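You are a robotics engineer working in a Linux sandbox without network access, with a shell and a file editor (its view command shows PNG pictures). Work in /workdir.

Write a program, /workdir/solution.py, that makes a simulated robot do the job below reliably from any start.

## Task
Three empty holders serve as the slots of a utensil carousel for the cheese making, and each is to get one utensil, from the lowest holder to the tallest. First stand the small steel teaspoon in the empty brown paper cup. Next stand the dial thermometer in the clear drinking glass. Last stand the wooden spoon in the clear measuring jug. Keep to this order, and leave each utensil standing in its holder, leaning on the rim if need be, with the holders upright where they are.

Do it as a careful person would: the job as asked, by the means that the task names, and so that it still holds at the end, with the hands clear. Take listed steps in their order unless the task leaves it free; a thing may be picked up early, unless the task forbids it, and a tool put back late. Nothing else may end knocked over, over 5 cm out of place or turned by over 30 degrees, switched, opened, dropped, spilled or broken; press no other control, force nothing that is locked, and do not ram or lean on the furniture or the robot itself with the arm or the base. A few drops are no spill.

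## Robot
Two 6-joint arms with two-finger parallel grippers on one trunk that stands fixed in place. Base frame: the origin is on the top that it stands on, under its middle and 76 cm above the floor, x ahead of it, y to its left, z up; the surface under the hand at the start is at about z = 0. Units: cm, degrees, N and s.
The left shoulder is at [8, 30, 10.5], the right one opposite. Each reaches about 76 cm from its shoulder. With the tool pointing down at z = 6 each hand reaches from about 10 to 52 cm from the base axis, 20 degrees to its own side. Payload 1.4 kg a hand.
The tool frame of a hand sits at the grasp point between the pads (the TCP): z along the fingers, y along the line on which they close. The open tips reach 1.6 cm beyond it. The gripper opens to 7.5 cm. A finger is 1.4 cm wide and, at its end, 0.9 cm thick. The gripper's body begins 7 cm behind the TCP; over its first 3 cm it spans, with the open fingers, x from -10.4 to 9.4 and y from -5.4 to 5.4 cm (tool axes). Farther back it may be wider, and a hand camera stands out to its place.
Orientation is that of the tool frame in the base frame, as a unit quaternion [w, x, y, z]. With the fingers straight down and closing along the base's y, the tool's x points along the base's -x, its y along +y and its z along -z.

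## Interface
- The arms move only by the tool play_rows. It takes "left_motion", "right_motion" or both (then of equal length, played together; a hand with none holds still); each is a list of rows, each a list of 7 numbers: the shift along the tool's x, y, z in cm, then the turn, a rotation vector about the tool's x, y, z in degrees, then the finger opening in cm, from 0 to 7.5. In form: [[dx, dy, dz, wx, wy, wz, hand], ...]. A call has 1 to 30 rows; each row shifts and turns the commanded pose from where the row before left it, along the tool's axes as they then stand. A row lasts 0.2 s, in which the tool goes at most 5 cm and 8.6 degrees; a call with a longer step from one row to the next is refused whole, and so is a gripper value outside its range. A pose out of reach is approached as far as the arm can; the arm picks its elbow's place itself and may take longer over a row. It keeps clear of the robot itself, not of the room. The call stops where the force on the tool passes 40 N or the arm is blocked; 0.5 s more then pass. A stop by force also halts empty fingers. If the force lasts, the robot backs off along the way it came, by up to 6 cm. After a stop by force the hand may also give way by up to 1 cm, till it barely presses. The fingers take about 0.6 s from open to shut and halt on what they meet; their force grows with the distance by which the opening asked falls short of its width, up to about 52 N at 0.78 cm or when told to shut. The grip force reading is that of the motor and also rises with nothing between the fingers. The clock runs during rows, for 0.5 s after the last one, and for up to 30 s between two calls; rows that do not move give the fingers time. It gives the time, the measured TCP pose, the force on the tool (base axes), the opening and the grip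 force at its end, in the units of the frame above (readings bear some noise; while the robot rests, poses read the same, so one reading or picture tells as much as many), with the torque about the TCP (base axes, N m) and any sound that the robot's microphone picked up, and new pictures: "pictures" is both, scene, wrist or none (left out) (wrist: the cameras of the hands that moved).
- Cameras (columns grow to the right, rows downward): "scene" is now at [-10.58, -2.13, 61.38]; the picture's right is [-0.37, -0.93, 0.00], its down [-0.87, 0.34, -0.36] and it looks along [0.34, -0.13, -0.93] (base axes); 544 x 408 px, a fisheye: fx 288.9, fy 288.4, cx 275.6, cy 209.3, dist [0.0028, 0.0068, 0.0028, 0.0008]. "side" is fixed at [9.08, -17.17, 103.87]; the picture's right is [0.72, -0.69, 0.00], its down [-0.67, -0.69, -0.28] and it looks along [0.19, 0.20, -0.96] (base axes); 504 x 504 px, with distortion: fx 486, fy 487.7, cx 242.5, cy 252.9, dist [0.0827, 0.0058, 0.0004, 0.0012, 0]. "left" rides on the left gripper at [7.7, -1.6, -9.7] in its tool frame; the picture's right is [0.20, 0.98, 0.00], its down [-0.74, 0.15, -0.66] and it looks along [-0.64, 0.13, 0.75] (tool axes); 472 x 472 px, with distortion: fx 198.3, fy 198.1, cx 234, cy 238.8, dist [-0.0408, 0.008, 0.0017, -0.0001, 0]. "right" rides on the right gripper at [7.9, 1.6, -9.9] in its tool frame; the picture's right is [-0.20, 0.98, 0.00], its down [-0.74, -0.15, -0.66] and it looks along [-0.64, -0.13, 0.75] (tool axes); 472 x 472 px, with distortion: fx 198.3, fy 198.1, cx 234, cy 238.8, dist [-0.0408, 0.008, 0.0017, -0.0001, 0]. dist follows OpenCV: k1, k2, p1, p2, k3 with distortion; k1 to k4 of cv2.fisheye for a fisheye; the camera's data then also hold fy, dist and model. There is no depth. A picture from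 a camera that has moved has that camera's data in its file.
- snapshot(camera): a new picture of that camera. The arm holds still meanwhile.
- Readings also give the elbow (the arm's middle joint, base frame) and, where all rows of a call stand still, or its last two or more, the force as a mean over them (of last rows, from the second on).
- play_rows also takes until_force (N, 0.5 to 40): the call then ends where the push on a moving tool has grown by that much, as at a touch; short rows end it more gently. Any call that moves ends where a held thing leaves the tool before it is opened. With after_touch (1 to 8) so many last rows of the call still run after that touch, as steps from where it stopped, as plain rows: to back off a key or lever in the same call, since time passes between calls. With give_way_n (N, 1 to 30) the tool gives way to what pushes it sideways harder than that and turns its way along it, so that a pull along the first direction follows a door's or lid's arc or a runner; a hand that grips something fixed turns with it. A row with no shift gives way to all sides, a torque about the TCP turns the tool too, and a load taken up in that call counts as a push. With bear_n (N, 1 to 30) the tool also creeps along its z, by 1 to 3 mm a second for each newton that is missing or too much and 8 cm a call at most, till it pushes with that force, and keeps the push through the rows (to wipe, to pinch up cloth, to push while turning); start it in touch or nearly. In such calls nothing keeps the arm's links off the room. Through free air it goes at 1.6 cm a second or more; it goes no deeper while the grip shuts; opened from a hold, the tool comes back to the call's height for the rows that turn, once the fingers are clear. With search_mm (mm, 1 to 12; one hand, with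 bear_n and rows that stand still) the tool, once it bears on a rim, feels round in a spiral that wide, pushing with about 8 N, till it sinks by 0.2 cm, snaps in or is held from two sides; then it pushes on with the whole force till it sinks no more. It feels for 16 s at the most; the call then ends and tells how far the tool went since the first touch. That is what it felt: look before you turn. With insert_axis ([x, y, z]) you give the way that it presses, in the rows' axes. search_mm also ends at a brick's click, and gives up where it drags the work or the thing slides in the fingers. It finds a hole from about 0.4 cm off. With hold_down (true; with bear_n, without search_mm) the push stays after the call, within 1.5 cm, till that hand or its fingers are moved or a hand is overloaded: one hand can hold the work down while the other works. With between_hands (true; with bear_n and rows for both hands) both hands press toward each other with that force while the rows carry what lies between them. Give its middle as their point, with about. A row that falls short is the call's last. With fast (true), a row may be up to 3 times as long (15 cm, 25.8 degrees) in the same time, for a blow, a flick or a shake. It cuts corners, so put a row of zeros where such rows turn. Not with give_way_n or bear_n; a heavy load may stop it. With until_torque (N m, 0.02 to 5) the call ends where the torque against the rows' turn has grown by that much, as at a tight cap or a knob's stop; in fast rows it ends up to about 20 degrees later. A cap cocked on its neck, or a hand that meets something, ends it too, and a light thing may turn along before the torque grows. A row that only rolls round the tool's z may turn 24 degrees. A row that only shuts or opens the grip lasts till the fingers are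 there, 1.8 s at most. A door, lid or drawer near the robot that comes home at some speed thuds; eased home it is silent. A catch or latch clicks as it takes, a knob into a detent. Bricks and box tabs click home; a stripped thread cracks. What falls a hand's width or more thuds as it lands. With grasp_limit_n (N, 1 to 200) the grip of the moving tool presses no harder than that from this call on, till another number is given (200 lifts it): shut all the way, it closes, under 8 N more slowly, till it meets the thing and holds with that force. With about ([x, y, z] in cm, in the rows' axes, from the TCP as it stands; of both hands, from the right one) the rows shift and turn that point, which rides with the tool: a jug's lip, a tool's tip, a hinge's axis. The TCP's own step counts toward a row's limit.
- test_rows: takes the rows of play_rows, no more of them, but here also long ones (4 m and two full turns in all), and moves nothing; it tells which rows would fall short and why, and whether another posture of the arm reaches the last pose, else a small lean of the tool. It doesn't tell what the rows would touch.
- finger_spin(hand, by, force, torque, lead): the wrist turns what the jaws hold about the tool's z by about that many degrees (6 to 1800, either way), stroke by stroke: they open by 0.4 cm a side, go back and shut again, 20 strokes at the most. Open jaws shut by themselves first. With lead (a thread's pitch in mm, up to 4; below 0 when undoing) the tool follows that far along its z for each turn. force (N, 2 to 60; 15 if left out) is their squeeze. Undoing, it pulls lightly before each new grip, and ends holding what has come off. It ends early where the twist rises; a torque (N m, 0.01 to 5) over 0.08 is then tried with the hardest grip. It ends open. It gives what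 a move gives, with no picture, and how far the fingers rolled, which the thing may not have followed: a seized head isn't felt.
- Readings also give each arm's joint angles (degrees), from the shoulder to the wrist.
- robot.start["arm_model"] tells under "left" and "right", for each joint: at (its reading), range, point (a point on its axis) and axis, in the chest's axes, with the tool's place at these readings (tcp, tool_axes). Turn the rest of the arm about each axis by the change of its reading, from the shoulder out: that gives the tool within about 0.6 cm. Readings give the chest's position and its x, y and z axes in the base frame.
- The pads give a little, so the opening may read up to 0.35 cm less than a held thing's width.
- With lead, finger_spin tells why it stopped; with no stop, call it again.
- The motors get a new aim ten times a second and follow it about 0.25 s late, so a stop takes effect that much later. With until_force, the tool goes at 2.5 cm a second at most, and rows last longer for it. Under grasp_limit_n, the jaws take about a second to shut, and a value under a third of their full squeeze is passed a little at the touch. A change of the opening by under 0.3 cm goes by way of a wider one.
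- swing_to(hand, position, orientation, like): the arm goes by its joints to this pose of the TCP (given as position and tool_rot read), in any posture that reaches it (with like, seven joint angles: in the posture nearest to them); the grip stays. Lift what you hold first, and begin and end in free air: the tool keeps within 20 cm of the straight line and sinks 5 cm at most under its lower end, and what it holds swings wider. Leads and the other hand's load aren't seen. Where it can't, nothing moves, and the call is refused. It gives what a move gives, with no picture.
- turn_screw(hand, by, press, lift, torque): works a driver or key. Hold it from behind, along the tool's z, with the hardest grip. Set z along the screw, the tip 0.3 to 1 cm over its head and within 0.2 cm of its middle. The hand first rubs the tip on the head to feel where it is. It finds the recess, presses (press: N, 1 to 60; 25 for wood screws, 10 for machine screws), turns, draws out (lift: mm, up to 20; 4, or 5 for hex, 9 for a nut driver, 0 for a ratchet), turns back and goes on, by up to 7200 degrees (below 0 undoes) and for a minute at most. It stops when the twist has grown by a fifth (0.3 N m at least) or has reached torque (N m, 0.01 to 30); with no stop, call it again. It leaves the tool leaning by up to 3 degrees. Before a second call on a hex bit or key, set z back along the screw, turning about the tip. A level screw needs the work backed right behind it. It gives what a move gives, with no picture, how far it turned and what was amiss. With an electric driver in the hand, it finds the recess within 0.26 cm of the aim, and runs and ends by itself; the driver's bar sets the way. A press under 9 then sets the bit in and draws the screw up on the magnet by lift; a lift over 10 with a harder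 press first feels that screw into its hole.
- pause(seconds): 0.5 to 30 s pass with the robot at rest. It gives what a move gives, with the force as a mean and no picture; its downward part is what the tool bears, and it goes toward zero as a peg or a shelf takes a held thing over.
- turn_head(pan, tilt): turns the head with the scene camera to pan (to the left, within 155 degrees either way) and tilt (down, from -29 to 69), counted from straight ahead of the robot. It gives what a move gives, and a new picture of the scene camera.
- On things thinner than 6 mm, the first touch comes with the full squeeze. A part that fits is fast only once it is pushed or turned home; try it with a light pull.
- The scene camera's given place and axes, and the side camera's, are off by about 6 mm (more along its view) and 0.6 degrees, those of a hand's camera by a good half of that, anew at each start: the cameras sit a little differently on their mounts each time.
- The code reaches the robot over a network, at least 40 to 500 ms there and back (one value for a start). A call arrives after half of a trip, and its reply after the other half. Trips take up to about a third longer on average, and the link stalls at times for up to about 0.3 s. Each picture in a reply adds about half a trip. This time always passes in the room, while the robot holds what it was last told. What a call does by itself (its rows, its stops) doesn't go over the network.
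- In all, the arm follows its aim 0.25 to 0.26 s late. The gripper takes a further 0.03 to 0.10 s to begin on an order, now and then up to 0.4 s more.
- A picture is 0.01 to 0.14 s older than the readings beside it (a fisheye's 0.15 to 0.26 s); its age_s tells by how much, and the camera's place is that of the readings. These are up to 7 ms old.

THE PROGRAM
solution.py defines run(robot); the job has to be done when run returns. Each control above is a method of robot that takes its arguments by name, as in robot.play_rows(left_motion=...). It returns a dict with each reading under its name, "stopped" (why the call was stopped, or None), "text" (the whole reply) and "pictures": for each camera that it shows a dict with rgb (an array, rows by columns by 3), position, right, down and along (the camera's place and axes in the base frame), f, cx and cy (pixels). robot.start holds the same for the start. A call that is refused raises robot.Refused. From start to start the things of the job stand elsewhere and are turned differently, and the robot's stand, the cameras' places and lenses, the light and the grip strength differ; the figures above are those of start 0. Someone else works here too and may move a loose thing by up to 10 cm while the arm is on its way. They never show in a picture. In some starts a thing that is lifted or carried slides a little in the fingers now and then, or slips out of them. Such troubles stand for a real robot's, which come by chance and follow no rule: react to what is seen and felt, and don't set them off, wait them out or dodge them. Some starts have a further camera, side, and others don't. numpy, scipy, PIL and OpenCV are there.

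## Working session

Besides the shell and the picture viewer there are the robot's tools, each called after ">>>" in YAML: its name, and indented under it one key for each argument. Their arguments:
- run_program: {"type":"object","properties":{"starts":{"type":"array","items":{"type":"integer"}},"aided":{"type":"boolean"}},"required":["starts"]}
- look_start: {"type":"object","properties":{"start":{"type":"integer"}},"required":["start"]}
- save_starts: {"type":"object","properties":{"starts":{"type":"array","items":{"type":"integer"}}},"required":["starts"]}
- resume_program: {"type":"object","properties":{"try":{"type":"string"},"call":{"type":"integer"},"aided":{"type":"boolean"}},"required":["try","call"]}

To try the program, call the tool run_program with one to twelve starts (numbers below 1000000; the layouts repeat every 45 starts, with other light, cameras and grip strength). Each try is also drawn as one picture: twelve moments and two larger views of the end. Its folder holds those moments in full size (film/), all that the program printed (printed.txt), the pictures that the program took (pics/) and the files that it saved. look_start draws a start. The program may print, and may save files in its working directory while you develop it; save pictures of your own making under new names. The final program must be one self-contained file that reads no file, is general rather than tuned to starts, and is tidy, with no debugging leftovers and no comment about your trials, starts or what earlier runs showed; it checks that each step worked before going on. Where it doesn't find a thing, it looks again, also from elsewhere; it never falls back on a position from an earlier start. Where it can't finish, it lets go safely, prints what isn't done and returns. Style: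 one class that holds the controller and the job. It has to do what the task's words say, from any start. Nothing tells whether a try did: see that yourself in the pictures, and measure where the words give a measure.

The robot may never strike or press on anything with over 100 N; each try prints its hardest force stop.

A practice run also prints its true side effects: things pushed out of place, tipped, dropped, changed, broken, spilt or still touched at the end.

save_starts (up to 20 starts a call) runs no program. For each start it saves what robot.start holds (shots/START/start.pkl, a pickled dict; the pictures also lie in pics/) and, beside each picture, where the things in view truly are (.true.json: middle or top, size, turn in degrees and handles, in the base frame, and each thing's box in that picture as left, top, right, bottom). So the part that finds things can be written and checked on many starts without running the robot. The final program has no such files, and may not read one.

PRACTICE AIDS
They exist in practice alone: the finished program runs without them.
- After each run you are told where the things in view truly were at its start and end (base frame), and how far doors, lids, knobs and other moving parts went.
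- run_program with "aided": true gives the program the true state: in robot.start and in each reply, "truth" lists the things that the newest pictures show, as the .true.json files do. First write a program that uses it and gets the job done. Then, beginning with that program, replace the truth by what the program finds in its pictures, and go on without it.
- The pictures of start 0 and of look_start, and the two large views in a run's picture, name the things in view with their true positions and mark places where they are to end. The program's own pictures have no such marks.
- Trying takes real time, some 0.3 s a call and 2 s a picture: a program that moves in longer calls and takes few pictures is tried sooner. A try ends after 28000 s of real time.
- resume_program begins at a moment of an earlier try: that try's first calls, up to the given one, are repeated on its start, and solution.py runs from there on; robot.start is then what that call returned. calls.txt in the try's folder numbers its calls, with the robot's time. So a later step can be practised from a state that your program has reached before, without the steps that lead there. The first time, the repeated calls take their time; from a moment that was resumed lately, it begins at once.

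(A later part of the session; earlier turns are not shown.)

View /workdir/view/end046.png

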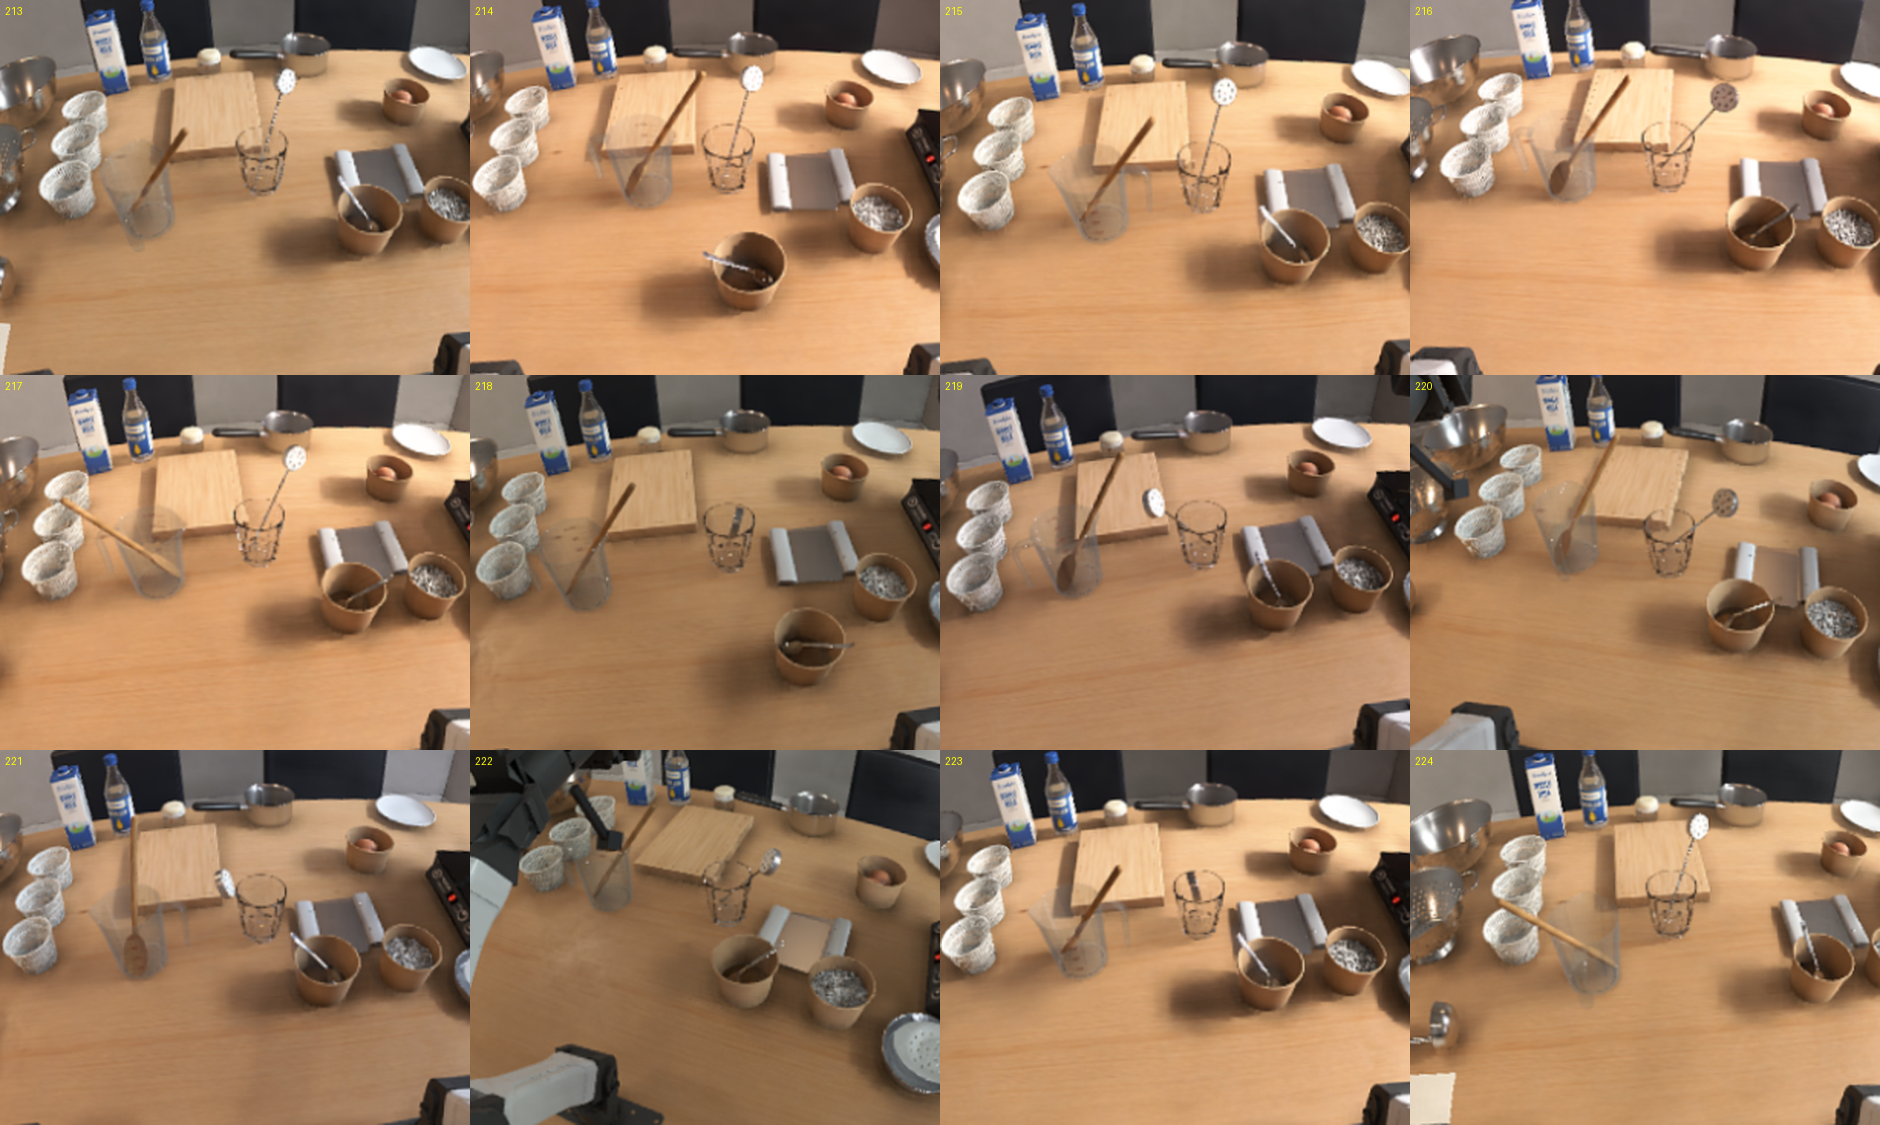

